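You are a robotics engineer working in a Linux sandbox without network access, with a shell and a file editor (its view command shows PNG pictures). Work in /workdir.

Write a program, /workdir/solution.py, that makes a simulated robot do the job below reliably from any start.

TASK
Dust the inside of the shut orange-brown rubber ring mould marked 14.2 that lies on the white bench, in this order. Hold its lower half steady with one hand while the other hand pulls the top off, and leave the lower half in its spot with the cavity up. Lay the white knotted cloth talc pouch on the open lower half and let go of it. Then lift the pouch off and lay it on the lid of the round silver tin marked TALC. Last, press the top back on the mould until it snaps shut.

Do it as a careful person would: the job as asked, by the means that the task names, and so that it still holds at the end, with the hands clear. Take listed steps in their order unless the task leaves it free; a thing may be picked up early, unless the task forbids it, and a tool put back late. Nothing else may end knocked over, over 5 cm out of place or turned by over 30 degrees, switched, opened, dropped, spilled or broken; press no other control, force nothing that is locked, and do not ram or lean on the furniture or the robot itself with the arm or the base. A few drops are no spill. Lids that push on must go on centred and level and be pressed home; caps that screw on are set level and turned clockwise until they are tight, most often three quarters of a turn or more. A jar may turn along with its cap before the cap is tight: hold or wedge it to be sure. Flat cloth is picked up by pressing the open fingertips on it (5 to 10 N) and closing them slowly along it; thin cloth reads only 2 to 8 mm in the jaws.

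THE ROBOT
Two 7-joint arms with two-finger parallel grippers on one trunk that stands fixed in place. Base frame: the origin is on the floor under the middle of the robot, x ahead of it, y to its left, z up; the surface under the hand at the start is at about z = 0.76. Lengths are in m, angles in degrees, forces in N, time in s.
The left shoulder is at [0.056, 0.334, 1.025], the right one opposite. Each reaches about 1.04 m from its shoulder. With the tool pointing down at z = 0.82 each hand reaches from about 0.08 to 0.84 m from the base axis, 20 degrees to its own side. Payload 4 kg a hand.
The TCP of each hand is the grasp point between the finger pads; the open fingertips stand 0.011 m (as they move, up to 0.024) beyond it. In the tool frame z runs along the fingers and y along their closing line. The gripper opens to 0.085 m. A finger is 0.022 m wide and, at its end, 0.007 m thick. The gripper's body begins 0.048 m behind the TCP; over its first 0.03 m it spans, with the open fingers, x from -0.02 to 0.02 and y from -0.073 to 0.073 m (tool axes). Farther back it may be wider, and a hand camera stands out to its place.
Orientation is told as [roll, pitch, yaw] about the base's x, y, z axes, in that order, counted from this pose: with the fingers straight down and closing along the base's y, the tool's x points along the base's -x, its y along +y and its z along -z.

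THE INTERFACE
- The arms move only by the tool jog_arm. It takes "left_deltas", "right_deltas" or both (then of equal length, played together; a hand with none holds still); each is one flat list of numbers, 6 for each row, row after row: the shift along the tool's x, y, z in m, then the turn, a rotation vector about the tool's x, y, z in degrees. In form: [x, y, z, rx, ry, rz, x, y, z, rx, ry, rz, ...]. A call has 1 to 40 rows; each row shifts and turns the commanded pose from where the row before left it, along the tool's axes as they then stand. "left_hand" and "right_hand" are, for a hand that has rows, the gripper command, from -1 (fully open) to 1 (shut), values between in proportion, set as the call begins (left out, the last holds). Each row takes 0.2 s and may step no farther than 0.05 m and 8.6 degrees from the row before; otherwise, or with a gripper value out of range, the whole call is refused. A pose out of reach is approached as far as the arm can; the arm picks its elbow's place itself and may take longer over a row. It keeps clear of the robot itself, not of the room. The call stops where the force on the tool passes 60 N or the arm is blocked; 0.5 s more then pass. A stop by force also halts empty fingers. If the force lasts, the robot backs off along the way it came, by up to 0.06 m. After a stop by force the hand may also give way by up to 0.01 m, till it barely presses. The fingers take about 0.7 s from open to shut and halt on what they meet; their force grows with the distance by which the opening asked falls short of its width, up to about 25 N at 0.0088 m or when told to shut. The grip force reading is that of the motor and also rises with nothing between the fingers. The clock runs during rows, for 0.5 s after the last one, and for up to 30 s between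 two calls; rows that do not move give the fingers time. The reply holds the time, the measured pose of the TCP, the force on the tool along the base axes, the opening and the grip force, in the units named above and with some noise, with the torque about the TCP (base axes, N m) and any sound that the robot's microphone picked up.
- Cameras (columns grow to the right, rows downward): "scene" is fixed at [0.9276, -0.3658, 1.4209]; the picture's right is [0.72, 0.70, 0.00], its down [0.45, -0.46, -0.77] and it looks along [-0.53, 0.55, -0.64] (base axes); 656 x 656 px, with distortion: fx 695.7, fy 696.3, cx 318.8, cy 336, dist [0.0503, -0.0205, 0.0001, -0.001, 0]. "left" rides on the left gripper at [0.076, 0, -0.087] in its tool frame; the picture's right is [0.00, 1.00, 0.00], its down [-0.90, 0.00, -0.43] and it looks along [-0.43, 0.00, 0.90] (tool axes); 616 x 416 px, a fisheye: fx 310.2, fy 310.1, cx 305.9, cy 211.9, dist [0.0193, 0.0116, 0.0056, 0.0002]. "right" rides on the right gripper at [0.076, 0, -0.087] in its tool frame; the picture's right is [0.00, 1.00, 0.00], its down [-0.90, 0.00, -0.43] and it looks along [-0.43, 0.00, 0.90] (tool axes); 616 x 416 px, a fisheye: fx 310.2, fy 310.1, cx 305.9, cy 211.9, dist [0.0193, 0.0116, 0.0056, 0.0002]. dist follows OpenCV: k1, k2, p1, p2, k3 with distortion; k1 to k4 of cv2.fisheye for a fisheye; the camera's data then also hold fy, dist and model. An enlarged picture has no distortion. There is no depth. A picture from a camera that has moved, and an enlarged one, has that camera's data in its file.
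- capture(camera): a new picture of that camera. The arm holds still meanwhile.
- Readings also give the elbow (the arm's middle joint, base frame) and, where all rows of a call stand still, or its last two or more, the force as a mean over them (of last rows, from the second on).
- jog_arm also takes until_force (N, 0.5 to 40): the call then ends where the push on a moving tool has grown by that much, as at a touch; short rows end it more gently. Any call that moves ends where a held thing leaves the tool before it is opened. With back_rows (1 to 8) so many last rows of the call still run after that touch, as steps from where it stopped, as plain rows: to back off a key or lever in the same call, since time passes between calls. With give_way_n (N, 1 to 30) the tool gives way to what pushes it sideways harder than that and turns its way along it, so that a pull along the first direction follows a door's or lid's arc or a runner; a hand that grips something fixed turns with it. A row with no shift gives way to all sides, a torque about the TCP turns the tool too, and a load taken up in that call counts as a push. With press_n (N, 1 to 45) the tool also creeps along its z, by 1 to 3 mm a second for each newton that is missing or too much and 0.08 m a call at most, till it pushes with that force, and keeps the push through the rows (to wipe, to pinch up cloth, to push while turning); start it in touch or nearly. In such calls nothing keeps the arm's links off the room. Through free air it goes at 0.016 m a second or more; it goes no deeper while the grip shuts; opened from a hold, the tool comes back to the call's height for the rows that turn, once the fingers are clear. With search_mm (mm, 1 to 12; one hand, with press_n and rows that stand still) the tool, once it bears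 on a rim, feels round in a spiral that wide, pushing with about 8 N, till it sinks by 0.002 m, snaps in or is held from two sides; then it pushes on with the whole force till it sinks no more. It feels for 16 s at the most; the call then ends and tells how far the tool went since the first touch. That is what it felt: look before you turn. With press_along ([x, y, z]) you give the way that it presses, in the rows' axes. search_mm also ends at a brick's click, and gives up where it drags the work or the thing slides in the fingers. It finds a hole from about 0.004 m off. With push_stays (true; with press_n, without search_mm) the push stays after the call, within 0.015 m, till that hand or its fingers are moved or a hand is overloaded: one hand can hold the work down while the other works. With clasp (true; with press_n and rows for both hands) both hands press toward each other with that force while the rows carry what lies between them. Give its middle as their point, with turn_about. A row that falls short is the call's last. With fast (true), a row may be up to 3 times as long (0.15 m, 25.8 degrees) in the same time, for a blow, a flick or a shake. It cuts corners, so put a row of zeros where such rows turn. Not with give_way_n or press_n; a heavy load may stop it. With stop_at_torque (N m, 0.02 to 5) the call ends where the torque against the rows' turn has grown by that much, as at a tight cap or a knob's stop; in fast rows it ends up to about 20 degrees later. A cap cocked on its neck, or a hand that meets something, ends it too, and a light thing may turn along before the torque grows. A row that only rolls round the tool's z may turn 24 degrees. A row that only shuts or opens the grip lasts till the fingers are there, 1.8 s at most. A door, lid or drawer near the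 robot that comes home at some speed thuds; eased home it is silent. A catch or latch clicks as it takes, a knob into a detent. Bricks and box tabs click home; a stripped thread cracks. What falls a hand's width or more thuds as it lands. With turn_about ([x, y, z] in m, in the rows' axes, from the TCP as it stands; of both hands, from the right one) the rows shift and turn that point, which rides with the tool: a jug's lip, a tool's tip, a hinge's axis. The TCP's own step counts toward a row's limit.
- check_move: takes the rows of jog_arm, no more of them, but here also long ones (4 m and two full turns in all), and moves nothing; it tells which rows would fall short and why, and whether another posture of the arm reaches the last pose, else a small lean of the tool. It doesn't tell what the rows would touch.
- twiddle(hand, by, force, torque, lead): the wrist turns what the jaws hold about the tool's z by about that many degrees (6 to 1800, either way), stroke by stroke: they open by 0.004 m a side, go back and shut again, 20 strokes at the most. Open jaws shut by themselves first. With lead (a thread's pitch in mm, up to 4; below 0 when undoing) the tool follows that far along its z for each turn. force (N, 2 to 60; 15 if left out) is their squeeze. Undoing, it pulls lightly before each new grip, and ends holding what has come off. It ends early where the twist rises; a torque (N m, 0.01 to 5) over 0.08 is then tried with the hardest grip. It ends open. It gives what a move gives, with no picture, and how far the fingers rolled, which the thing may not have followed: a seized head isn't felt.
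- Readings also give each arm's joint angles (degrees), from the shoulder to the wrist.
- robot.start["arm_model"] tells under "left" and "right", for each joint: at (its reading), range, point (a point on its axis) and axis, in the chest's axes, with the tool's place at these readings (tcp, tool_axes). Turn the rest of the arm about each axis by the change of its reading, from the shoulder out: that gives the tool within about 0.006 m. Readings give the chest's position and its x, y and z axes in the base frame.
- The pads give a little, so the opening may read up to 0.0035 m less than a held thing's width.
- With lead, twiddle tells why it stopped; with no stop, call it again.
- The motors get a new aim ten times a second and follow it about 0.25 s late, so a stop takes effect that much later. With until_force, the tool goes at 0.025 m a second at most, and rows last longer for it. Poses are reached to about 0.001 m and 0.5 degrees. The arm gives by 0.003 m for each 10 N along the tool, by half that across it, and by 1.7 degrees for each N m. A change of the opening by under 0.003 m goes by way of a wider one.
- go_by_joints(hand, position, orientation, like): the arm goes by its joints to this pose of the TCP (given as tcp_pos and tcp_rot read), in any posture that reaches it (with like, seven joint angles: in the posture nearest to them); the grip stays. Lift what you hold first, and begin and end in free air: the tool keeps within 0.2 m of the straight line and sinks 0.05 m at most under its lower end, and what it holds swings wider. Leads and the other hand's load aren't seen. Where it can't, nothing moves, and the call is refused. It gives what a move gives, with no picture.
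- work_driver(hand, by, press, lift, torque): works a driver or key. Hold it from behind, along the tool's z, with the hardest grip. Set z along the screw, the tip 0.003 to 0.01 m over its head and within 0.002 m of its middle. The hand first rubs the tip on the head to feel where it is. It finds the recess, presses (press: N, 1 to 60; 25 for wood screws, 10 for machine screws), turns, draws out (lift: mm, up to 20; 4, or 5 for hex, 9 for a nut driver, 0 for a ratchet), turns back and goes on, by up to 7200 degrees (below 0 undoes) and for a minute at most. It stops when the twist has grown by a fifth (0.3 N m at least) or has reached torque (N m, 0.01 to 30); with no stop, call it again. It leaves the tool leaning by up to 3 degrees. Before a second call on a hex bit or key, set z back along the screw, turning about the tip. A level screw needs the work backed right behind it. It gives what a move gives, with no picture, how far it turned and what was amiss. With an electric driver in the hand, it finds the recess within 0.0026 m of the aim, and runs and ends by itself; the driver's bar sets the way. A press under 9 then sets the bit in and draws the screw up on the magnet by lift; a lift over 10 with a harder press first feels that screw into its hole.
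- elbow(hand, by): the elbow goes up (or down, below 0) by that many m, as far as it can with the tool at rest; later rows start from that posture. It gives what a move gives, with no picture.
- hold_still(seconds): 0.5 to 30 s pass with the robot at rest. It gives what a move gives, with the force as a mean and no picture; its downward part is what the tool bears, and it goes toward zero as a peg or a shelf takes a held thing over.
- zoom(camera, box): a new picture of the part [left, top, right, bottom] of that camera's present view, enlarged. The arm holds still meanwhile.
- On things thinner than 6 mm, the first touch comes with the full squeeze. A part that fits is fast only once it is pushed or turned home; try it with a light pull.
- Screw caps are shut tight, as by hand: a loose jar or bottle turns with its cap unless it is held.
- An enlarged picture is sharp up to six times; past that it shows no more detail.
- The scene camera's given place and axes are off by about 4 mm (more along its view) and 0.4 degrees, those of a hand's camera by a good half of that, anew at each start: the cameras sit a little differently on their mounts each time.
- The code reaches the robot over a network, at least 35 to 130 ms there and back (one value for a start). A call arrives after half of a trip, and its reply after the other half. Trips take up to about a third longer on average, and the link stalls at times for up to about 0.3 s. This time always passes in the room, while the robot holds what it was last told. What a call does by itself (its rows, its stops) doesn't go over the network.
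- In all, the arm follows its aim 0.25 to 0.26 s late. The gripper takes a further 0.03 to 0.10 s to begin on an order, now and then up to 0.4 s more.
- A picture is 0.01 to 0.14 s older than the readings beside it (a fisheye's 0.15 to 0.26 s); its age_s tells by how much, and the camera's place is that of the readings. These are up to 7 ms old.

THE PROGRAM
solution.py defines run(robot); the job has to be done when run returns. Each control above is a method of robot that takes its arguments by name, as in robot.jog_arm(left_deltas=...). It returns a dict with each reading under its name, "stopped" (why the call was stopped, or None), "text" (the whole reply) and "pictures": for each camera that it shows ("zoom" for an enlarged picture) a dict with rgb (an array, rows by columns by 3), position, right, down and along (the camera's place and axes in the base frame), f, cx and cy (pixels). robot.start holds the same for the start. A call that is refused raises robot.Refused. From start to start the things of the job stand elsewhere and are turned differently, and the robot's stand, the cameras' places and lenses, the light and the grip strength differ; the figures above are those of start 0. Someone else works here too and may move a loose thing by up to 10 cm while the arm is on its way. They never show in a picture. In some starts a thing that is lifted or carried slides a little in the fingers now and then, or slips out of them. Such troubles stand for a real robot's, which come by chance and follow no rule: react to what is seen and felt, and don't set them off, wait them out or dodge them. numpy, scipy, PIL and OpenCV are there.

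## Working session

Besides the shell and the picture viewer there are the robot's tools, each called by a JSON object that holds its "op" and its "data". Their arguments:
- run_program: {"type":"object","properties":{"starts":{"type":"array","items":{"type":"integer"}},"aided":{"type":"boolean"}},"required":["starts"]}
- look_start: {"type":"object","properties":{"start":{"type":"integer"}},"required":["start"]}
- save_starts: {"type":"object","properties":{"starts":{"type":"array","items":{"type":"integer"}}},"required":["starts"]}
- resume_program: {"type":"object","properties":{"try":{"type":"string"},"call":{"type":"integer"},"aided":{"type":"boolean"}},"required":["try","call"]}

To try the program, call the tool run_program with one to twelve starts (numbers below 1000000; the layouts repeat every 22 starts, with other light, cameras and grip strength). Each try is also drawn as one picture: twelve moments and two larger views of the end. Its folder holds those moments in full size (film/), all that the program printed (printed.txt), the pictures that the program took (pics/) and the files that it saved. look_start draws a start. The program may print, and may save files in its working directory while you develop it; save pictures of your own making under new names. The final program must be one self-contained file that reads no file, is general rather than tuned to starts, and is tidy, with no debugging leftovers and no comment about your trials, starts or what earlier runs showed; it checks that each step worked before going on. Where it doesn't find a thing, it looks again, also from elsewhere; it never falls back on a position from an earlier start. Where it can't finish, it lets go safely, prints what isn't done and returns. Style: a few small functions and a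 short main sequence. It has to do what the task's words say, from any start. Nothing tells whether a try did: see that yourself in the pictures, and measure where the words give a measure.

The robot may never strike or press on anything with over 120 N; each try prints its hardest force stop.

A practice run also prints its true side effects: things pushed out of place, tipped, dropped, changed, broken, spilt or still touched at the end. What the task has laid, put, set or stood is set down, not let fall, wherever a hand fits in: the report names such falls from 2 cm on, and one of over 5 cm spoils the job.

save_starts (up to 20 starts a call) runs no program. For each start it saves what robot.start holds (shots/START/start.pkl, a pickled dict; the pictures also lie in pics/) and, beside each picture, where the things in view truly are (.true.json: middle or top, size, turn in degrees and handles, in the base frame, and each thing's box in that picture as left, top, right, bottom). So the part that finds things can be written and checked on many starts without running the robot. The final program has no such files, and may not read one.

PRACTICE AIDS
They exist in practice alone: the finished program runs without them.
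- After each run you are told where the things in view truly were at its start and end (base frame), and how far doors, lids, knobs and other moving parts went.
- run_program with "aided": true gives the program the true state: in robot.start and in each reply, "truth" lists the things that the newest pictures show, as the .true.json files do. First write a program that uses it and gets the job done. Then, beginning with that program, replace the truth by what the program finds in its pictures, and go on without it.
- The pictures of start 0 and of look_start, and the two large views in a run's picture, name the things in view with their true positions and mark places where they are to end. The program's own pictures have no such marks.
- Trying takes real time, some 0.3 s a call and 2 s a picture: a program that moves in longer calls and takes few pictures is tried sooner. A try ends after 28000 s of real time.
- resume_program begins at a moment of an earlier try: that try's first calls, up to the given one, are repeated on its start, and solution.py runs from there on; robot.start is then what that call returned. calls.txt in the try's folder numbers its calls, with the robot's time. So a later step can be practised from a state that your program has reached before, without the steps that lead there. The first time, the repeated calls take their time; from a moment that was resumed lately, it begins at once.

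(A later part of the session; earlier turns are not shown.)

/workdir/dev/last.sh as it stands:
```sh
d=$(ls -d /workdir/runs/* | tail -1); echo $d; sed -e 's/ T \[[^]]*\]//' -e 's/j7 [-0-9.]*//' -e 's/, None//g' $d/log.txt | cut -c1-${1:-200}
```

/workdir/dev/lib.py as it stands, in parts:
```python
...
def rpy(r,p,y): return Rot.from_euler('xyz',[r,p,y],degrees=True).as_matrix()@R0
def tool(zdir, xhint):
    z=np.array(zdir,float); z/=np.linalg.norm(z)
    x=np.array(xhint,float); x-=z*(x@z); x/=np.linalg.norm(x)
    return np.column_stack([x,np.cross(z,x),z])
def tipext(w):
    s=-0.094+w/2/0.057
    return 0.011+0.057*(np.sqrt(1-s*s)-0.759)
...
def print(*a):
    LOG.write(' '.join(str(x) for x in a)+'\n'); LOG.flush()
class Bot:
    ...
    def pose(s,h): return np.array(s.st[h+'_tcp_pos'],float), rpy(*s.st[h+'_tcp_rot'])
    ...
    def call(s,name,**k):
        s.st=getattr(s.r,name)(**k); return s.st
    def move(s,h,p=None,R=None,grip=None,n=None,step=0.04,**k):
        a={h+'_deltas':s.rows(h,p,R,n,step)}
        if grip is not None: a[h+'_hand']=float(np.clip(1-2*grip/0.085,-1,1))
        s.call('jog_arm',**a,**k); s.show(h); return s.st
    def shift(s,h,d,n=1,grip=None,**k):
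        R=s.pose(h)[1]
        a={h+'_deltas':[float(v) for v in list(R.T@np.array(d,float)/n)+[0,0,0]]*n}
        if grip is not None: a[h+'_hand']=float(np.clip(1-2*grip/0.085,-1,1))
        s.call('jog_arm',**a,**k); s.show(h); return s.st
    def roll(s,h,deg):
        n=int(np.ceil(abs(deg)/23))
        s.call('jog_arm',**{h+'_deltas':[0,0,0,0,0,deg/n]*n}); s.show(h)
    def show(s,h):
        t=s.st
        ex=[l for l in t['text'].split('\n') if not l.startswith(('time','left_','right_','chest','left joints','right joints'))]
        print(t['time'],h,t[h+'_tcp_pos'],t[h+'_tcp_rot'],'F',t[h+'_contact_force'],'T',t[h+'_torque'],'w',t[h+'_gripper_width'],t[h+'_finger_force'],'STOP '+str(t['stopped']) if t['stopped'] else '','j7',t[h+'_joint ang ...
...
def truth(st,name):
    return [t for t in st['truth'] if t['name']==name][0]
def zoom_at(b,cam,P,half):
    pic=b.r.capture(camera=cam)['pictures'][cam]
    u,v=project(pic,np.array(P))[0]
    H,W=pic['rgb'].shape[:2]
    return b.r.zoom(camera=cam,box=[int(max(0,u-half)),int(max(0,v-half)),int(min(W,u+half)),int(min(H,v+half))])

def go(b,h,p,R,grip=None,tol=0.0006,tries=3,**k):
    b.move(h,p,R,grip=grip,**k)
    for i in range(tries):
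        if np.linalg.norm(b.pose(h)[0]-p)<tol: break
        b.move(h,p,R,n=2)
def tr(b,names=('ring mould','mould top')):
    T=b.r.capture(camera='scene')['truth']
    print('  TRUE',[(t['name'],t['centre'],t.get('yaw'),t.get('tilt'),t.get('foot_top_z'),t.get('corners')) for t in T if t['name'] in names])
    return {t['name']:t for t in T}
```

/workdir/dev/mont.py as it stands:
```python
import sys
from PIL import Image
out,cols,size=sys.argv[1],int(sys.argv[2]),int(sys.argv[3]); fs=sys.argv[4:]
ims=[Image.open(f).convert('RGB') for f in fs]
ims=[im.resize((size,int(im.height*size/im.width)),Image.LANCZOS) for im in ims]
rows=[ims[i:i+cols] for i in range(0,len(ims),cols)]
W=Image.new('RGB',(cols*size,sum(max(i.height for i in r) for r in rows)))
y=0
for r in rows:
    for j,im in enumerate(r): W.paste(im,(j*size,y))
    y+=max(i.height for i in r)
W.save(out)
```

```bash
cd /workdir; dev/last.sh | sed -e 's/\] \[[^]]*\] F/] F/' | awk '/^      R/{printf " %s",$0; next}{printf "\n%s",$0}' | tr -s ' '
```

```text
/workdir/runs/007_start2
4.6 left [0.4845, 0.2451, 1.0123] F [0.2, -0.2, 0.1] w 0.0852 0.0 
8.0 right [0.5204, -0.1986, 0.8887] F [0.2, -0.2, -0.5] w 0.0852 0.1 
=== TRIAL 60 0.009 0.003 left
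19.8 left [0.5196, -0.043, 0.8002] F [0.8, -0.3, -1.0] w 0.0712 0.1 
20.6 left [0.5197, -0.0429, 0.8003] F [-0.8, 0.5, 0.9] w 0.0679 9.4 
21.4 left [0.5197, -0.0429, 0.8004] F [-0.4, -0.4, 0.3] w 0.0679 32.2 
22.4 right [0.52, -0.0865, 0.7789] F [-0.3, -0.5, 0.0] w 0.0713 0.1 
23.4 right [0.5199, -0.0865, 0.7794] F [-0.8, -0.9, -0.2] w 0.0681 13.4 
24.4 left [0.5198, -0.0426, 0.8014] F [0.3, -0.7, -3.7] w 0.0679 32.3 ['heard: pop'] R [0.5198, -0.0866, 0.7799] [-1.5, 0.2, 2.5]
25.4 left [0.5198, -0.0433, 0.8014] F [0.5, 1.2, -5.9] w 0.0679 31.7 R [0.5196, -0.087, 0.7802] [-1.1, -0.7, 3.9]
26.4 left [0.5199, -0.0443, 0.8047] F [1.7, 1.5, -5.5] w 0.0679 31.6 R [0.5197, -0.0873, 0.7805] [-0.3, -4.7, 4.6]
27.4 left [0.5198, -0.0439, 0.8062] F [0.6, 0.6, -3.3] w 0.0679 32.3 R [0.5198, -0.0866, 0.7804] [-1.3, 0.1, 3.4]
28.4 left [0.5202, -0.0434, 0.8135] F [-0.7, 0.3, 0.2] w 0.0679 31.9 R [0.5194, -0.0867, 0.7793] [-1.2, -0.5, 1.1]
29.4 left [0.5199, -0.0438, 0.8202] F [-0.3, 1.0, -0.7] w 0.0679 32.0 R [0.5197, -0.0866, 0.7794] [-0.3, -0.2, 0.0]
 TRUE [('ring mould', [0.52, -0.05, 0.77], -90.0, 0, [0.76, 0.781]), ('mould top', [0.52, -0.051, 0.806], -90.0, 0, [0.797, 0.815])]
32.3 left [0.5196, -0.0412, 0.8052] F [1.0, -0.4, -0.6] w 0.0679 32.2 
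34.3 left [0.5194, -0.0411, 0.8005] F [-0.4, 0.7, 0.8] w 0.0679 32.0 STOP stopped in row 6 (left hand): the force on the tool changed by as much as was asked; the commanded pose no
35.3 left [0.5189, -0.0422, 0.8004] F [-0.4, -0.9, -0.1] w 0.0853 0.0 
36.3 left [0.5196, -0.013, 0.8497] F [-0.3, -0.9, 1.2] w 0.0853 0.0 
 TRUE [('ring mould', [0.519, -0.049, 0.77], -90.0, 0, [0.76, 0.78]), ('mould top', [0.519, -0.049, 0.786], -90.0, 0, [0.778, 0.795])]
=== TRIAL 60 0.009 0.003 right
44.0 right [0.5189, -0.0851, 0.7794] F [0.3, -0.8, 0.0] w 0.0715 0.0 
45.0 right [0.519, -0.0852, 0.7795] F [-0.6, 0.1, 0.1] w 0.0678 7.7 
46.0 left [0.5193, -0.0416, 0.8007] F [1.0, -0.1, 0.0] w 0.0713 0.0 
47.2 left [0.5191, -0.0416, 0.8008] F [0.6, -0.1, -1.1] w 0.0677 9.3 
48.2 left [0.5192, -0.0415, 0.8009] F [-0.3, 0.7, 0.3] w 0.0677 31.6 
49.2 left [0.519, -0.0414, 0.8011] F [0.0, 0.2, -1.1] w 0.0677 31.6 R [0.5189, -0.0851, 0.7797] [-0.1, -1.0, 0.9]
50.7 left [0.5188, -0.0412, 0.8027] F [-0.3, -0.2, -4.9] w 0.0677 31.8 ['heard: pop'] R [0.5186, -0.0847, 0.7811] [-0.4, -0.7, 4.6]
51.7 left [0.5186, -0.0411, 0.8042] F [0.6, 0.4, -7.9] w 0.0677 31.8 R [0.5186, -0.0844, 0.7823] [-0.5, -0.9, 7.4]
52.7 left [0.5197, -0.0415, 0.8097] F [-0.7, -0.3, -0.5] w 0.0677 31.7 R [0.5189, -0.0851, 0.7795] [0.4, -0.2, 1.4]
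53.7 left [0.5195, -0.041, 0.8151] F [-0.3, -0.4, -0.9] w 0.0677 31.9 R [0.5186, -0.085, 0.7795] [0.3, -0.2, 0.8]
54.7 left [0.5181, -0.0409, 0.8213] F [0.0, 0.0, -0.7] w 0.0677 31.6 R [0.5186, -0.0849, 0.7795] [0.0, -0.2, 1.0]
 TRUE [('ring mould', [0.519, -0.049, 0.77], -90.0, 0, [0.76, 0.781]), ('mould top', [0.518, -0.048, 0.807], -90.0, 0, [0.798, 0.816])]
57.6 left [0.5196, -0.0408, 0.8047] F [0.0, -0.2, -0.9] w 0.0677 31.5 
59.6 left [0.5191, -0.0411, 0.8009] F [-0.5, 1.1, 0.4] w 0.0677 31.4 STOP stopped in row 6 (left hand): the force on the tool changed by as much as was asked; the commanded pose no
60.6 left [0.5189, -0.0421, 0.8008] F [0.4, -1.0, -0.4] w 0.0853 0.1 
61.6 left [0.5189, -0.011, 0.8498] F [0.4, -0.3, 0.2] w 0.0853 0.2 
 TRUE [('ring mould', [0.519, -0.049, 0.77], -90.0, 0, [0.76, 0.78]), ('mould top', [0.519, -0.049, 0.786], -90.0, 0, [0.778, 0.795])]
=== TRIAL 48 0.007 0.003 left
70.8 left [0.5184, -0.0395, 0.8005] F [1.0, -0.1, -0.3] w 0.0711 0.1 
71.6 left [0.5187, -0.0393, 0.8006] F [0.8, -0.1, 0.1] w 0.0678 9.6 
72.4 left [0.5188, -0.0393, 0.8007] F [0.0, 1.3, -0.1] w 0.0678 32.3 
73.4 right [0.519, -0.0871, 0.7805] F [1.0, 0.2, 0.6] w 0.0711 0.1 
74.4 right [0.519, -0.0872, 0.7806] F [-3.1, 0.7, -0.4] w 0.068 13.4 ['heard: pop']
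75.4 left [0.5191, -0.0393, 0.8014] F [1.1, -0.7, -3.6] w 0.0678 32.3 R [0.5191, -0.0871, 0.7814] [-0.2, 0.6, 1.6]
76.4 left [0.5184, -0.0389, 0.8027] F [1.7, 0.2, -5.4] w 0.0678 31.9 R [0.5185, -0.0868, 0.7823] [-1.8, 0.2, 5.1]
77.4 left [0.5189, -0.0395, 0.8042] F [2.4, 1.5, -8.3] w 0.0678 32.1 R [0.5191, -0.0871, 0.7831] [-2.0, -1.1, 6.1]
79.1 left [0.5183, -0.0391, 0.8072] F [-0.5, 0.4, -1.1] w 0.0678 31.7 R [0.5199, -0.0878, 0.7809] [0.0, -1.6, 3.3]
80.9 left [0.5186, -0.0393, 0.814] F [-0.4, 0.0, -0.9] w 0.0678 31.9 R [0.5197, -0.0873, 0.7808] [0.8, -1.3, 1.8]
81.9 left [0.5192, -0.04, 0.821] F [-0.3, -0.6, -0.7] w 0.0678 32.1 R [0.5194, -0.0871, 0.7806] [0.8, -0.8, 1.8]
 TRUE [('ring mould', [0.52, -0.049, 0.77], -90.0, 0, [0.76, 0.78]), ('mould top', [0.519, -0.049, 0.806], -90.0, 0, [0.798, 0.815])]
85.0 left [0.5187, -0.0389, 0.806] F [-0.1, -0.6, -1.0] w 0.0678 32.0 
87.1 left [0.5193, -0.0392, 0.8008] F [-1.3, 0.6, 0.8] w 0.0678 32.4 STOP stopped in row 6 (left hand): the force on the tool changed by as much as was asked; the commanded pose no
88.1 left [0.5193, -0.0393, 0.8008] F [0.1, 0.1, -0.8] w 0.0853 0.0 
89.1 left [0.5179, -0.0086, 0.8511] F [-0.6, 0.2, 0.1] w 0.0853 0.0 
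 TRUE [('ring mould', [0.519, -0.049, 0.77], -90.0, 0, [0.76, 0.78]), ('mould top', [0.519, -0.049, 0.786], -90.0, 0, [0.778, 0.795])]
=== TRIAL 48 0.007 0.003 right
99.7 right [0.519, -0.0873, 0.781] F [0.0, 0.2, -0.4] w 0.0712 0.1 
100.5 right [0.5191, -0.0873, 0.781] F [-0.7, -0.7, -0.2] w 0.0681 12.7 ['heard: pop']
101.5 left [0.5183, -0.0391, 0.8009] F [0.4, -0.1, 1.1] w 0.071 0.1 
102.7 left [0.519, -0.0391, 0.8012] F [0.0, 0.0, 0.3] w 0.0682 9.6 
103.7 left [0.5191, -0.0391, 0.8013] F [0.0, 0.4, 0.3] w 0.0682 32.0 ['heard: snap']
104.7 left [0.519, -0.0396, 0.8015] F [0.0, 1.1, -0.6] w 0.0682 32.3 ['heard: pop'] R [0.519, -0.0877, 0.7811] [-0.5, -1.1, 1.0]
105.7 left [0.5187, -0.0393, 0.8029] F [1.0, 0.7, -4.4] w 0.0682 32.0 R [0.5189, -0.0874, 0.7826] [-0.1, -1.4, 4.2]
106.7 left [0.5189, -0.0388, 0.805] F [0.5, 0.6, -8.1] w 0.0682 31.8 R [0.519, -0.087, 0.7839] [-2.0, -1.1, 5.9]
107.7 left [0.5191, -0.0396, 0.8075] F [0.3, -0.1, -7.0] w 0.0682 31.2 R [0.5192, -0.0872, 0.7834] [-0.8, -1.5, 5.0]
108.7 left [0.519, -0.0404, 0.8164] F [0.1, -1.0, -0.5] w 0.0682 31.7 R [0.519, -0.0877, 0.781] [-0.8, -1.0, 1.6]
109.7 left [0.518, -0.0397, 0.8213] F [0.4, -0.3, -1.0] w 0.0682 31.4 R [0.519, -0.0876, 0.7811] [-0.5, -1.1, 1.0]
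 TRUE [('ring mould', [0.519, -0.049, 0.77], -90.0, 0, [0.76, 0.781]), ('mould top', [0.518, -0.049, 0.807], -90.0, 0, [0.798, 0.815])]
112.6 left [0.5192, -0.0386, 0.8049] F [0.6, -0.2, -0.8] w 0.0682 32.1 
114.6 left [0.5195, -0.039, 0.8013] F [-0.7, 0.5, 0.3] w 0.0682 31.9 STOP stopped in row 6 (left hand): the force on the tool changed by as much as was asked; the commanded pose n
115.6 left [0.5195, -0.039, 0.8013] F [0.7, -1.4, 0.0] w 0.0851 0.1 
116.6 left [0.5188, -0.0096, 0.8508] F [-0.3, -0.5, -0.1] w 0.0851 0.0 
 TRUE [('ring mould', [0.52, -0.049, 0.77], -90.0, 0, [0.76, 0.78]), ('mould top', [0.52, -0.049, 0.786], -90.0, 0, [0.778, 0.795])]
```

```bash
cd /workdir; grep STOP runs/007_start2/log.txt | head -2 | cut -c130-900; cat > dev/e5.py <<'E'
def open_mould(b,M):
    ext=tipext(0.068)
    t=np.radians(18)
    Rp=tool([0,-np.sin(t),-np.cos(t)],[0,1,0])
    pp=np.array([M[0],M[1]+0.002,0.7805+0.011*np.sin(t)])-Rp[:,2]*ext
    a=np.radians(60)
    Rh=tool([0,np.sin(a),-np.cos(a)],[0,0,1])
    ph=np.array([M[0],M[1]-0.025+0.009-0.011*np.cos(a),0.761+0.011*np.sin(a)])-Rh[:,2]*ext
    Q=b.show; b.show=lambda h:None
    b.roll('left',-270)
    b.move('right',M+[0,-0.15,0.12],Rh)
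    b.move('left',pp+[0,0.03,0.05],Rp)
    b.move('right',ph+[0,-0.04,0.02],Rh)
    go(b,'left',pp,Rp,grip=0.08); go(b,'right',ph,Rh,grip=0.08)
    b.show=Q
    for h,w in [('left',0.071),('left',0.066),('left',0),('right',0.071),('right',0.065)]: b.shift(h,[0,0,0],grip=w)
    b.shift('left',[0,0,0.022],n=11)
    b.shift('right',[0,0,0],grip=0.085); b.move('right',ph+[0,-0.04,0.02],Rh); b.move('right',ph+[0,-0.2,0.15],Rh)
    b.move('left',pp+[0,-0.11,0.02],Rp)
    b.move('left',pp+[0,-0.11,-0.012],Rp)
    b.shift('left',[0,0,-0.012],n=6,until_force=3)
    b.shift('left',[0,0,0],grip=0.085); b.move('left',pp+[0,-0.08,0.08],Rp)
    tr(b)
def lean(az,t,cam=1):
    d=np.array([np.cos(np.radians(az)),np.sin(np.radians(az)),0]); t=np.radians(t)
    return tool(d*np.sin(t)-np.array([0,0,np.cos(t)]),-d*cam)
def run(robot):
    b=Bot(robot)
    M=np.array(truth(robot.start,'ring mould')['centre'])
    P=np.array(truth(robot.start,'talc pouch')['centre'])
    T=np.array(truth(robot.start,'talc tin lid')['centre'])
    open_mould(b,M)
    b.move('left',[P[0]-0.03,P[1]-0.05,0.93],rpy(0,0,-90))
    b.roll('left',180)
    R=lean(75,20)
    b.move('left',P+[0,0,0.1],R)
    robot.capture(camera='left')
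    g=np.array([P[0],P[1],0.79])
    go(b,'left',g,R,tol=0.002)
    zoom_at(b,'scene',P,90)
    b.shift('left',[0,0,0],grip=0.06)
    b.shift('left',[0,0,0],grip=0.0)
    b.move('left',g+[0,0,0.04],R); tr(b,['talc pouch'])
    zoom_at(b,'scene',P+[0,0,0.04],90); robot.capture(camera='left')
    R=lean(0,20)
    go(b,'left',[M[0],M[1],0.83],R,tol=0.002); tr(b,['talc pouch'])
    b.shift('left',[0,0,-0.03],n=15,until_force=3)
    b.shift('left',[0,0,0],grip=0.085)
    g=b.pose('left')[0]
    b.move('left',g+[-0.02,0,0.07],R); tr(b,['talc pouch','ring mould'])
    zoom_at(b,'scene',M+[0,0,0.02],90); robot.capture(camera='left')
    robot.hold_still(seconds=3); tr(b,['talc pouch','ring mould'])
    go(b,'left',g,R,tol=0.002)
    b.shift('left',[0,0,0],grip=0.0)
    b.move('left',g+[0,0,0.025],R); tr(b,['talc pouch','ring mould'])
    R=lean(-30,20)
    b.move('left',[M[0],T[1],g[2]+0.025],R)
    go(b,'left',[T[0],T[1],g[2]+0.025],R,tol=0.002)
    b.shift('left',[0,0,-0.03],n=15,until_force=3)
    b.shift('left',[0,0,0],grip=0.085)
    b.shift('left',[-0.03,0,0.08],n=3); tr(b,['talc pouch','talc tin lid'])
    zoom_at(b,'scene',T+[0,0,0.02],110); robot.capture(camera='left')
    b.move('left',[0.45,0.25,1.0],rpy(0,0,0))
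    tr(b,['talc pouch','ring mould','mould top'])
E
cat dev/lib.py dev/e5.py > solution.py
```

```text
 6 (left hand): the force on the tool changed by as much as was asked; the commanded pose now lies on the row's line, as far along as the tool got j7 -70.5 ['heard: snap', "stopped in row 6 (left hand): the force on the tool changed by as much as was asked; the commanded pose now lies on the row's line, as far along as the tool got"]
w 6 (left hand): the force on the tool changed by as much as was asked; the commanded pose now lies on the row's line, as far along as the tool got j7 -70.7 ['heard: snap', "stopped in row 6 (left hand): the force on the tool changed by as much as was asked; the commanded pose now lies on the row's line, as far along as the tool got"]
```

{"op": "run_program", "data": {"starts": [2], "aided": true}}

```text
start 2: the program ran to its end; ended at 84 s after 67 calls; force stops 0; side effects: none; picture: runs/008_start2/film.png
truly, at the start (base frame, m): ring mould middle [0.52, -0.05, 0.77], turned -90.0 degrees; talc pouch middle [0.566, 0.254, 0.778]; talc tin lid middle [0.745, 0.15, 0.778], turned -90.0 degrees; power switch middle [0.695, 0.422, 0.964], turned to 90.0 degrees (shut 0.0, open 90.0); emergency stop middle [0.705, 0.413, 1.057], slid to 0.0 (shut 0.0, open 0.007); mould top middle [0.52, -0.05, 0.786], turned -90.0 degrees; heat key middle [0.747, 0.46, 0.989], slid to -0.0 (shut 0.0, open 0.002); zero key middle [0.743, 0.463, 0.963], slid to -0.0 (shut 0.0, open 0.002); fan key middle [0.767, 0.482, 0.989], slid to -0.0 (shut 0.0, open 0.002); talc tin middle [0.745, 0.15, 0.771], turned -90.0 degrees; time minus key middle [0.762, 0.485, 0.963], slid to -0.0 (shut 0.0, open 0.002); back key middle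 [0.786, 0.503, 0.989], slid to -0.0 (shut 0.0, open 0.002); time plus key middle [0.782, 0.507, 0.963], slid to -0.0 (shut 0.0, open 0.002); third program key middle [0.778, 0.511, 0.936], slid to -0.0 (shut 0.0, open 0.002); wax ring middle [0.746, 0.031, 0.767], turned -82.0 degrees; stop key middle [0.806, 0.525, 0.989], slid to -0.0 (shut 0.0, open 0.002)
truly, at the end (base frame, m): ring mould middle [0.52, -0.05, 0.77], turned -90.0 degrees; talc pouch middle [0.748, 0.155, 0.801]; talc tin lid middle [0.745, 0.15, 0.778], turned -90.0 degrees; mould top middle [0.517, -0.161, 0.769], turned -90.0 degrees; bench scale tare button middle [0.734, -0.275, 0.779], slid to -0.0 (shut 0.0, open 0.002); rubber stamp middle [0.74, -0.39, 0.796], turned -84.0 degrees; power switch middle [0.695, 0.422, 0.964], turned to 90.0 degrees (shut 0.0, open 90.0); emergency stop middle [0.705, 0.413, 1.057], slid to 0.0 (shut 0.0, open 0.007); bench scale middle [0.82, -0.22, 0.769], turned -90.0 degrees; ink pad middle [0.77, -0.53, 0.768], turned -90.0 degrees; wax ring middle [0.741, -0.01, 0.767], turned -104.0 degrees; steel ring tray middle [0.75, -0.02, 0.768], turned -88.0 degrees; talc tin middle [0.745, 0.15, 0.771], turned -90.0 degrees; wax ring middle [0.746, 0.031, 0.767], turned -82.0 degrees; batch card middle [0.89, -0.41, 0.76]
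truly, parts that move: power switch turns from 0 (shut) to 90 (open) degrees: 90 at the start, 90 to 90 on the way, 90 at the end; emergency stop slides from 0 (shut) to 7 (open) mm: 0 at the start, 0 to 0 on the way, 0 at the end; heat key slides from 0 (shut) to 2 (open) mm: -0 at the start, -0 to -0 on the way, -0 at the end; zero key slides from 0 (shut) to 2 (open) mm: -0 at the start, -0 to -0 on the way, -0 at the end; fan key slides from 0 (shut) to 2 (open) mm: -0 at the start, -0 to -0 on the way, -0 at the end; time minus key slides from 0 (shut) to 2 (open) mm: -0 at the start, -0 to -0 on the way, -0 at the end; back key slides from 0 (shut) to 2 (open) mm: -0 at the start, -0 to -0 on the way, -0 at the end; time plus key slides from 0 (shut) to 2 (open) mm: -0 at the start, -0 to -0 on the way, -0 at the end
```

```bash
cd /workdir; dev/last.sh 330 | sed 's/STOP stopped in row.*asked;[^[]*/STOP /'; d=$(ls -d runs/* | tail -1); python3 dev/mont.py view/a.png 4 480 $d/pics/*zoom*.png $(ls $d/pics/*left.png | tail -n +2)
```

```text
/workdir/runs/008_start2
19.2 left [0.5198, -0.0428, 0.8] [0.1, -17.9, -90.4] F [-0.3, -1.0, 0.3] w 0.071 0.0   
20.4 left [0.5199, -0.0428, 0.7999] [0.1, -17.9, -90.4] F [0.4, 0.9, 0.0] w 0.0678 10.0   
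21.4 left [0.52, -0.0427, 0.8] [0.1, -17.9, -90.4] F [-0.4, -0.8, -0.4] w 0.0678 31.9   
23.1 right [0.5194, -0.0861, 0.7785] [0.0, 60.2, -90.1] F [-0.2, 0.2, 0.3] w 0.0708 0.0   
24.1 right [0.5197, -0.0862, 0.7784] [0.1, 60.2, -90.0] F [0.5, -0.2, 0.1] w 0.0678 13.0   
27.1 left [0.5206, -0.0436, 0.8218] [0.1, -17.9, -90.4] F [0.3, 0.9, -1.3] w 0.0678 32.1   ['heard: pop']
28.1 right [0.5196, -0.0858, 0.7786] [-0.4, 59.9, -90.4] F [-1.0, -0.2, 0.8] w 0.0853 0.1   
29.1 right [0.5194, -0.1263, 0.798] [-0.3, 60.0, -90.4] F [0.4, 0.3, 0.6] w 0.0853 0.1   
30.9 right [0.5195, -0.2848, 0.9301] [0.6, 59.8, -89.6] F [-0.5, 1.2, -0.2] w 0.0853 0.0   
32.8 left [0.522, -0.1515, 0.8214] [-0.2, -17.8, -89.9] F [0.2, -0.8, 0.4] w 0.0678 32.1   
34.4 left [0.5172, -0.153, 0.786] [0.1, -18.2, -90.1] F [0.0, 0.4, -1.0] w 0.0678 32.1   
35.8 left [0.5175, -0.1534, 0.7835] [0.1, -18.3, -90.1] F [0.2, -0.5, 0.2] w 0.0678 31.6 STOP ["stopped in row 4 (left hand): the force on the tool changed by as much a
36.8 left [0.5176, -0.1533, 0.7835] [0.1, -18.3, -90.1] F [-0.3, 0.4, 0.0] w 0.0849 0.1   
38.7 left [0.5211, -0.1224, 0.8789] [-0.2, -17.8, -89.9] F [0.0, -0.1, 0.1] w 0.0849 0.1   
  TRUE [('ring mould', [0.52, -0.05, 0.77], -90.0, 0, [0.76, 0.78]), ('mould top', [0.517, -0.161, 0.769], -90.0, 0, [0.76, 0.777])]
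41.2 left [0.535, 0.2039, 0.9323] [0.4, -0.4, -89.9] F [-0.3, 0.0, 1.0] w 0.0849 0.0   
44.2 left [0.5352, 0.2025, 0.9308] [-0.1, 0.2, 90.1] F [-0.3, -0.1, 0.1] w 0.0849 0.0   
45.6 left [0.5653, 0.2523, 0.8798] [-0.1, -20.4, 74.9] F [-0.1, -0.1, -0.4] w 0.0849 0.1   
47.7 left [0.5663, 0.2552, 0.7893] [0.1, -19.9, 74.9] F [-0.1, -0.6, 1.1] w 0.0849 0.0   
49.1 left [0.5663, 0.2551, 0.7893] [0.1, -19.9, 74.9] F [-0.3, -0.3, 0.0] w 0.0605 0.1   
51.7 left [0.5668, 0.2551, 0.7914] [0.1, -20.0, 74.9] F [-0.4, 1.1, 4.1] w 0.0127 31.9   
52.5 left [0.5652, 0.2549, 0.8281] [0.2, -19.9, 74.9] F [0.1, 0.6, -0.8] w 0.0127 31.7   
  TRUE [('talc pouch', [0.563, 0.255, 0.812], [[0.608, 0.334, 0.797], [0.557, 0.33, 0.806], [0.525, 0.171, 0.798], [0.557, 0.164, 0.806]])]
55.5 left [0.5207, -0.051, 0.8273] [0.1, -20.4, -0.2] F [0.1, -0.7, -0.8] w 0.0123 30.9   
57.3 left [0.5202, -0.05, 0.8318] [0.0, -19.7, 0.1] F [0.2, 0.4, 0.1] w 0.0123 30.6   
  TRUE [('talc pouch', [0.521, -0.048, 0.814], [[0.607, -0.072, 0.798], [0.593, -0.023, 0.811], [0.43, -0.038, 0.799], [0.42, -0.059, 0.791]])]
60.6 left [0.5207, -0.0494, 0.8121] [0.0, -19.6, 0.1] F [0.8, 0.3, 0.7] w 0.0123 31.3 STOP ["stopped in row 13 (left hand): the force on the tool changed by as much as
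62.0 left [0.5205, -0.0491, 0.8123] [-0.1, -19.8, 0.2] F [-0.1, 0.2, -0.9] w 0.0846 0.2   
63.0 left [0.5001, -0.0468, 0.8819] [-0.1, -19.9, 0.2] F [-0.2, 0.2, -0.4] w 0.0846 0.0   
  TRUE [('ring mould', [0.52, -0.05, 0.77], -90.0, 0, [0.76, 0.78]), ('talc pouch', [0.52, -0.048, 0.794], [[0.605, -0.07, 0.775], [0.593, -0.022, 0.786], [0.427, -0.043, 0.784], [0.419, -0.065, 0.776]])]
  TRUE [('ring mould', [0.52, -0.05, 0.77], -90.0, 0, [0.76, 0.78]), ('talc pouch', [0.52, -0.048, 0.794], [[0.605, -0.07, 0.775], [0.593, -0.022, 0.786], [0.427, -0.043, 0.784], [0.419, -0.065, 0.776]])]
68.1 left [0.521, -0.0518, 0.8124] [0.0, -20.1, -0.2] F [0.3, -0.3, -0.3] w 0.0846 0.1   
69.1 left [0.5203, -0.0484, 0.8125] [0.0, -20.2, 0.3] F [0.1, 0.0, -0.6] w 0.0846 0.1   
71.5 left [0.5208, -0.0491, 0.8142] [0.1, -20.2, 0.3] F [-0.3, -0.7, 3.9] w 0.0125 32.6   
72.3 left [0.5196, -0.0491, 0.8339] [-0.1, -19.7, -0.1] F [-0.2, -0.3, -1.5] w 0.0122 32.6   
  TRUE [('ring mould', [0.52, -0.05, 0.77], -90.0, 0, [0.76, 0.78]), ('talc pouch', [0.52, -0.046, 0.811], [[0.597, -0.075, 0.792], [0.59, -0.02, 0.803], [0.429, -0.034, 0.801], [0.418, -0.055, 0.793]])]
74.0 left [0.519, 0.1495, 0.8389] [0.0, -19.8, -30.1] F [-0.3, 1.1, -1.5] w 0.0122 31.8   
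75.9 left [0.7453, 0.1504, 0.8381] [0.3, -20.3, -30.1] F [0.9, 0.8, -0.7] w 0.0122 32.0   
78.7 left [0.746, 0.1509, 0.8223] [0.2, -20.3, -30.0] F [0.2, 0.3, 1.4] w 0.0122 32.1 STOP ["stopped in row 11 (left hand): the force on the tool changed by as much as
80.3 left [0.746, 0.1514, 0.822] [0.2, -20.3, -30.0] F [-0.4, 0.4, 0.4] w 0.0852 0.1   
81.5 left [0.7158, 0.1512, 0.9011] [0.3, -20.4, -30.0] F [-0.4, -0.5, -0.6] w 0.0852 0.0   
  TRUE [('talc pouch', [0.748, 0.155, 0.801], [[0.825, 0.144, 0.798], [0.67, 0.204, 0.79], [0.652, 0.19, 0.782], [0.815, 0.094, 0.79]]), ('talc tin lid', [0.745, 0.15, 0.778], -90.0, 0, [0.772, 0.783])]
84.1 left [0.4492, 0.2514, 1.0005] [0.0, -0.1, 0.3] F [0.9, 0.6, 0.2] w 0.0852 0.1   
  TRUE [('ring mould', [0.52, -0.05, 0.77], -90.0, 0, [0.76, 0.78]), ('talc pouch', [0.748, 0.155, 0.801], [[0.825, 0.144, 0.798], [0.67, 0.204, 0.79], [0.652, 0.19, 0.782], [0.815, 0.094, 0.79]]), ('mould top', [0.517, -0.161, 0.769], -90.0, 0, [0.76, 0.777])]
```

View /workdir/view/a.png

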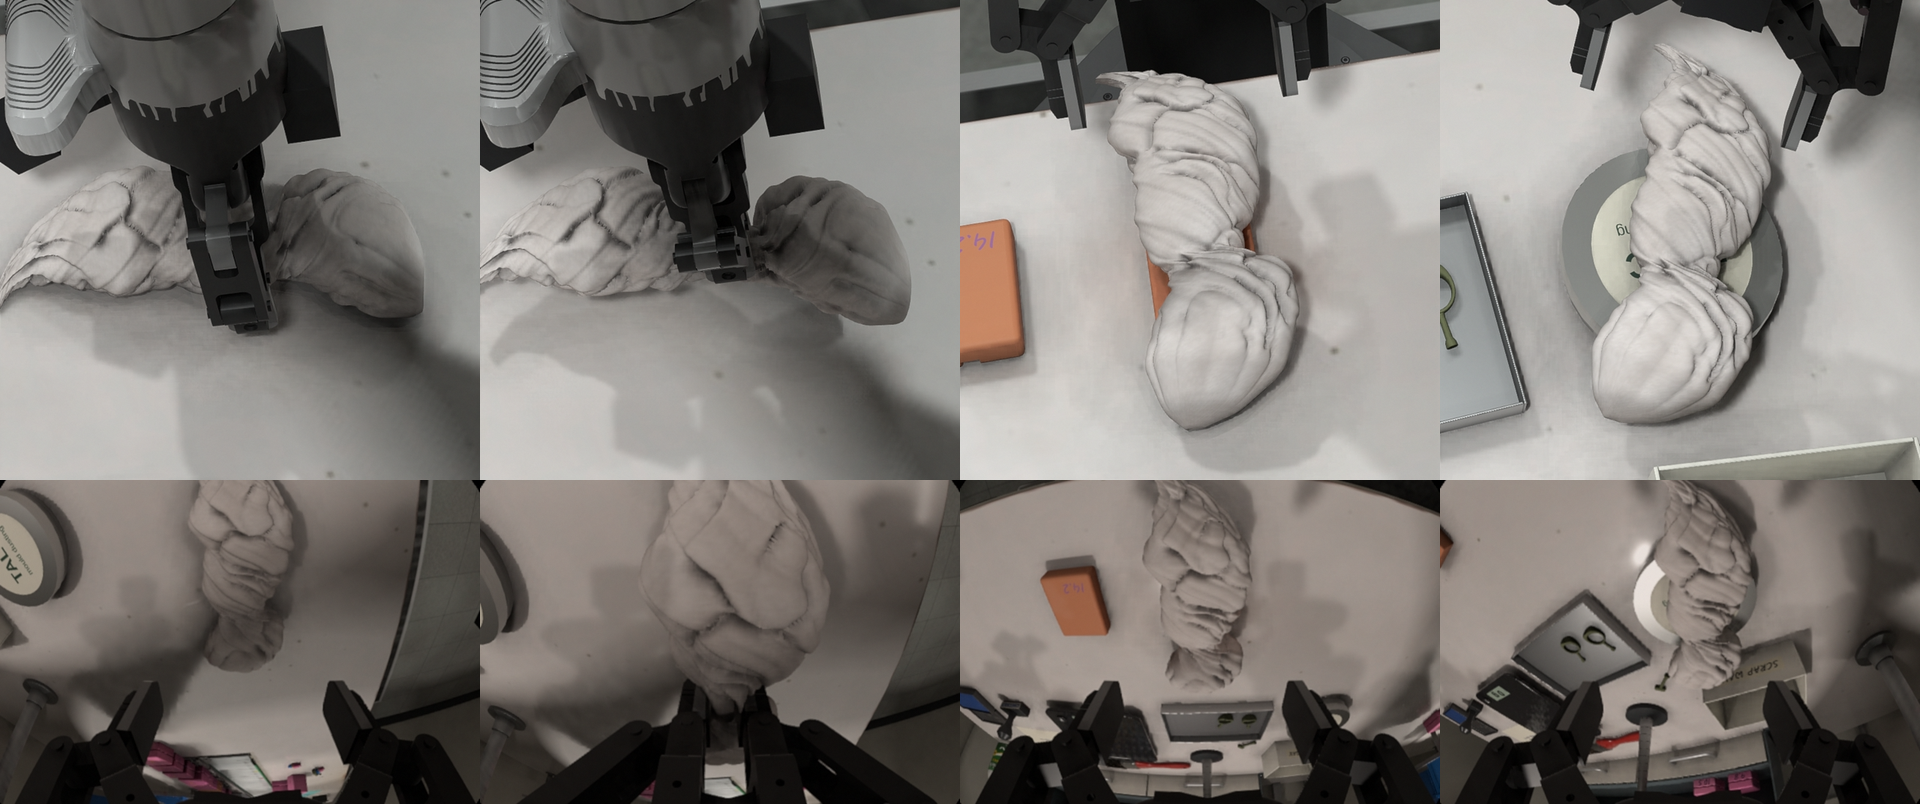

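```bash
cd /workdir; python3 - <<'E'
s=open('dev/e5.py').read()
s=s[:s.index('def run(')].replace("    b.roll('left',-270)\n","").replace("    b.show=Q\n","").replace("    tr(b)\n","    b.move('left',pp+[0,0.25,0.2],Rp); b.show=Q\n")
s+='''
def run(robot):
    b=Bot(robot)
    b.roll('left',-270)
    for ax in ['x','y','yaw']:
        T=tr(b); M=np.array(T['ring mould']['centre'])
        if ax!='x':
            b.move('right',M+[0,-0.1,0.15],rpy(0,0,0))
            open_mould(b,M)
            T=tr(b); M=np.array(T['ring mould']['centre'])
        C=np.array(T['mould top']['centre'])
        R=rpy(0,0,0)
        Q=b.show; b.show=lambda h:None
        b.move('right',C+[0,0,0.1],R)
        g=np.array([C[0],C[1],0.764+tipext(0.05)])
        go(b,'right',g,R,grip=0.07)
        b.shift('right',[0,0,0],grip=0.053); b.shift('right',[0,0,0],grip=0)
        b.move('right',g+[0,0,0.03],R)
        b.show=Q
        for o in ([0.008,0.006,0.005,0.004,0.003,0.002,0.001] if ax!='yaw' else [20,14,10,7,5,3,1]):
            p=np.array([M[0]+o*(ax=='x'),M[1]+o*(ax=='y'),g[2]+0.025]); R=rpy(0,0,o*(ax=='yaw'))
            b.show=lambda h:None
            go(b,'right',p,R)
            b.show=Q
            print('offset',ax,o)
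            b.shift('right',[0,0,-0.016],n=16,until_force=4); t=b.st['text']
            b.call('jog_arm',right_deltas=[0]*6*8,press_n=15); b.show('right'); t+=b.st['text']
            T=tr(b); M=np.array(T['ring mould']['centre'])
            if 'snap' in t: break
            b.show=lambda h:None
            b.move('right',p,R)
        b.show=Q
        b.shift('right',[0,0,0],grip=0.07); b.shift('right',[0,0,0.06],n=3); tr(b)
'''
open('dev/e6.py','w').write(s)
E
cat dev/lib.py dev/e6.py > solution.py
```

```text
(no output)
```

{"op": "resume_program", "data": {"try": "runs/008_start2", "call": 67, "aided": true}}

```text
start 2: the program ran to its end; ended at 357 s after 217 calls; force stops 0; side effects: none; picture: runs/009_start2/film.png
truly, at the start (base frame, m): ring mould middle [0.52, -0.05, 0.77], turned -90.0 degrees; talc pouch middle [0.566, 0.254, 0.778]; talc tin lid middle [0.745, 0.15, 0.778], turned -90.0 degrees; power switch middle [0.695, 0.422, 0.964], turned to 90.0 degrees (shut 0.0, open 90.0); emergency stop middle [0.705, 0.413, 1.057], slid to 0.0 (shut 0.0, open 0.007); mould top middle [0.52, -0.05, 0.786], turned -90.0 degrees; heat key middle [0.747, 0.46, 0.989], slid to -0.0 (shut 0.0, open 0.002); zero key middle [0.743, 0.463, 0.963], slid to -0.0 (shut 0.0, open 0.002); fan key middle [0.767, 0.482, 0.989], slid to -0.0 (shut 0.0, open 0.002); talc tin middle [0.745, 0.15, 0.771], turned -90.0 degrees; time minus key middle [0.762, 0.485, 0.963], slid to -0.0 (shut 0.0, open 0.002); back key middle [0.786, 0.503, 0.989], slid to -0.0 (shut 0.0, open 0.002); time plus key middle [0.782, 0.507, 0.963], slid to -0.0 (shut 0.0, open 0.002); third program key middle [0.778, 0.511, 0.936], slid to -0.0 (shut 0.0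, open 0.002); wax ring middle [0.746, 0.031, 0.767], turned -82.0 degrees; stop key middle [0.806, 0.525, 0.989], slid to -0.0 (shut 0.0, open 0.002)
truly, at the end (base frame, m): ring mould middle [0.523, -0.044, 0.77], turned -91.0 degrees; talc pouch middle [0.748, 0.155, 0.801]; talc tin lid middle [0.745, 0.15, 0.778], turned -90.0 degrees; mould top middle [0.523, -0.044, 0.786], turned -88.0 degrees; wax ring middle [0.741, -0.01, 0.767], turned -104.0 degrees; wax ring middle [0.746, 0.031, 0.767], turned -82.0 degrees; steel ring tray middle [0.75, -0.02, 0.768], turned -88.0 degrees; emergency stop middle [0.705, 0.413, 1.057], slid to 0.0 (shut 0.0, open 0.007); talc tin middle [0.745, 0.15, 0.771], turned -90.0 degrees; bench scale tare button middle [0.734, -0.275, 0.779], slid to -0.0 (shut 0.0, open 0.002); heat key middle [0.747, 0.46, 0.989], slid to -0.0 (shut 0.0, open 0.002); zero key middle [0.743, 0.463, 0.963], slid to -0.0 (shut 0.0, open 0.002); bench scale middle [0.82, -0.22, 0.769], turned -90.0 degrees; wax offcut middle [0.852, 0.047, 0.764], turned -50.0 degrees; fan key middle [0.767, 0.482, 0.989], slid to -0.0 (shut 0.0, open 0.002); time minus key middle [0.762, 0.485, 0.963], slid to -0.0 (shut 0.0, open 0.002)
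truly, parts that move: power switch turns from 0 (shut) to 90 (open) degrees: 90 at the start, 90 to 90 on the way, 90 at the end; emergency stop slides from 0 (shut) to 7 (open) mm: 0 at the start, 0 to 0 on the way, 0 at the end; heat key slides from 0 (shut) to 2 (open) mm: -0 at the start, -0 to -0 on the way, -0 at the end; zero key slides from 0 (shut) to 2 (open) mm: -0 at the start, -0 to -0 on the way, -0 at the end; fan key slides from 0 (shut) to 2 (open) mm: -0 at the start, -0 to -0 on the way, -0 at the end; time minus key slides from 0 (shut) to 2 (open) mm: -0 at the start, -0 to -0 on the way, -0 at the end; back key slides from 0 (shut) to 2 (open) mm: -0 at the start, -0 to -0 on the way, -0 at the end; time plus key slides from 0 (shut) to 2 (open) mm: -0 at the start, -0 to -0 on the way, -0 at the end
```

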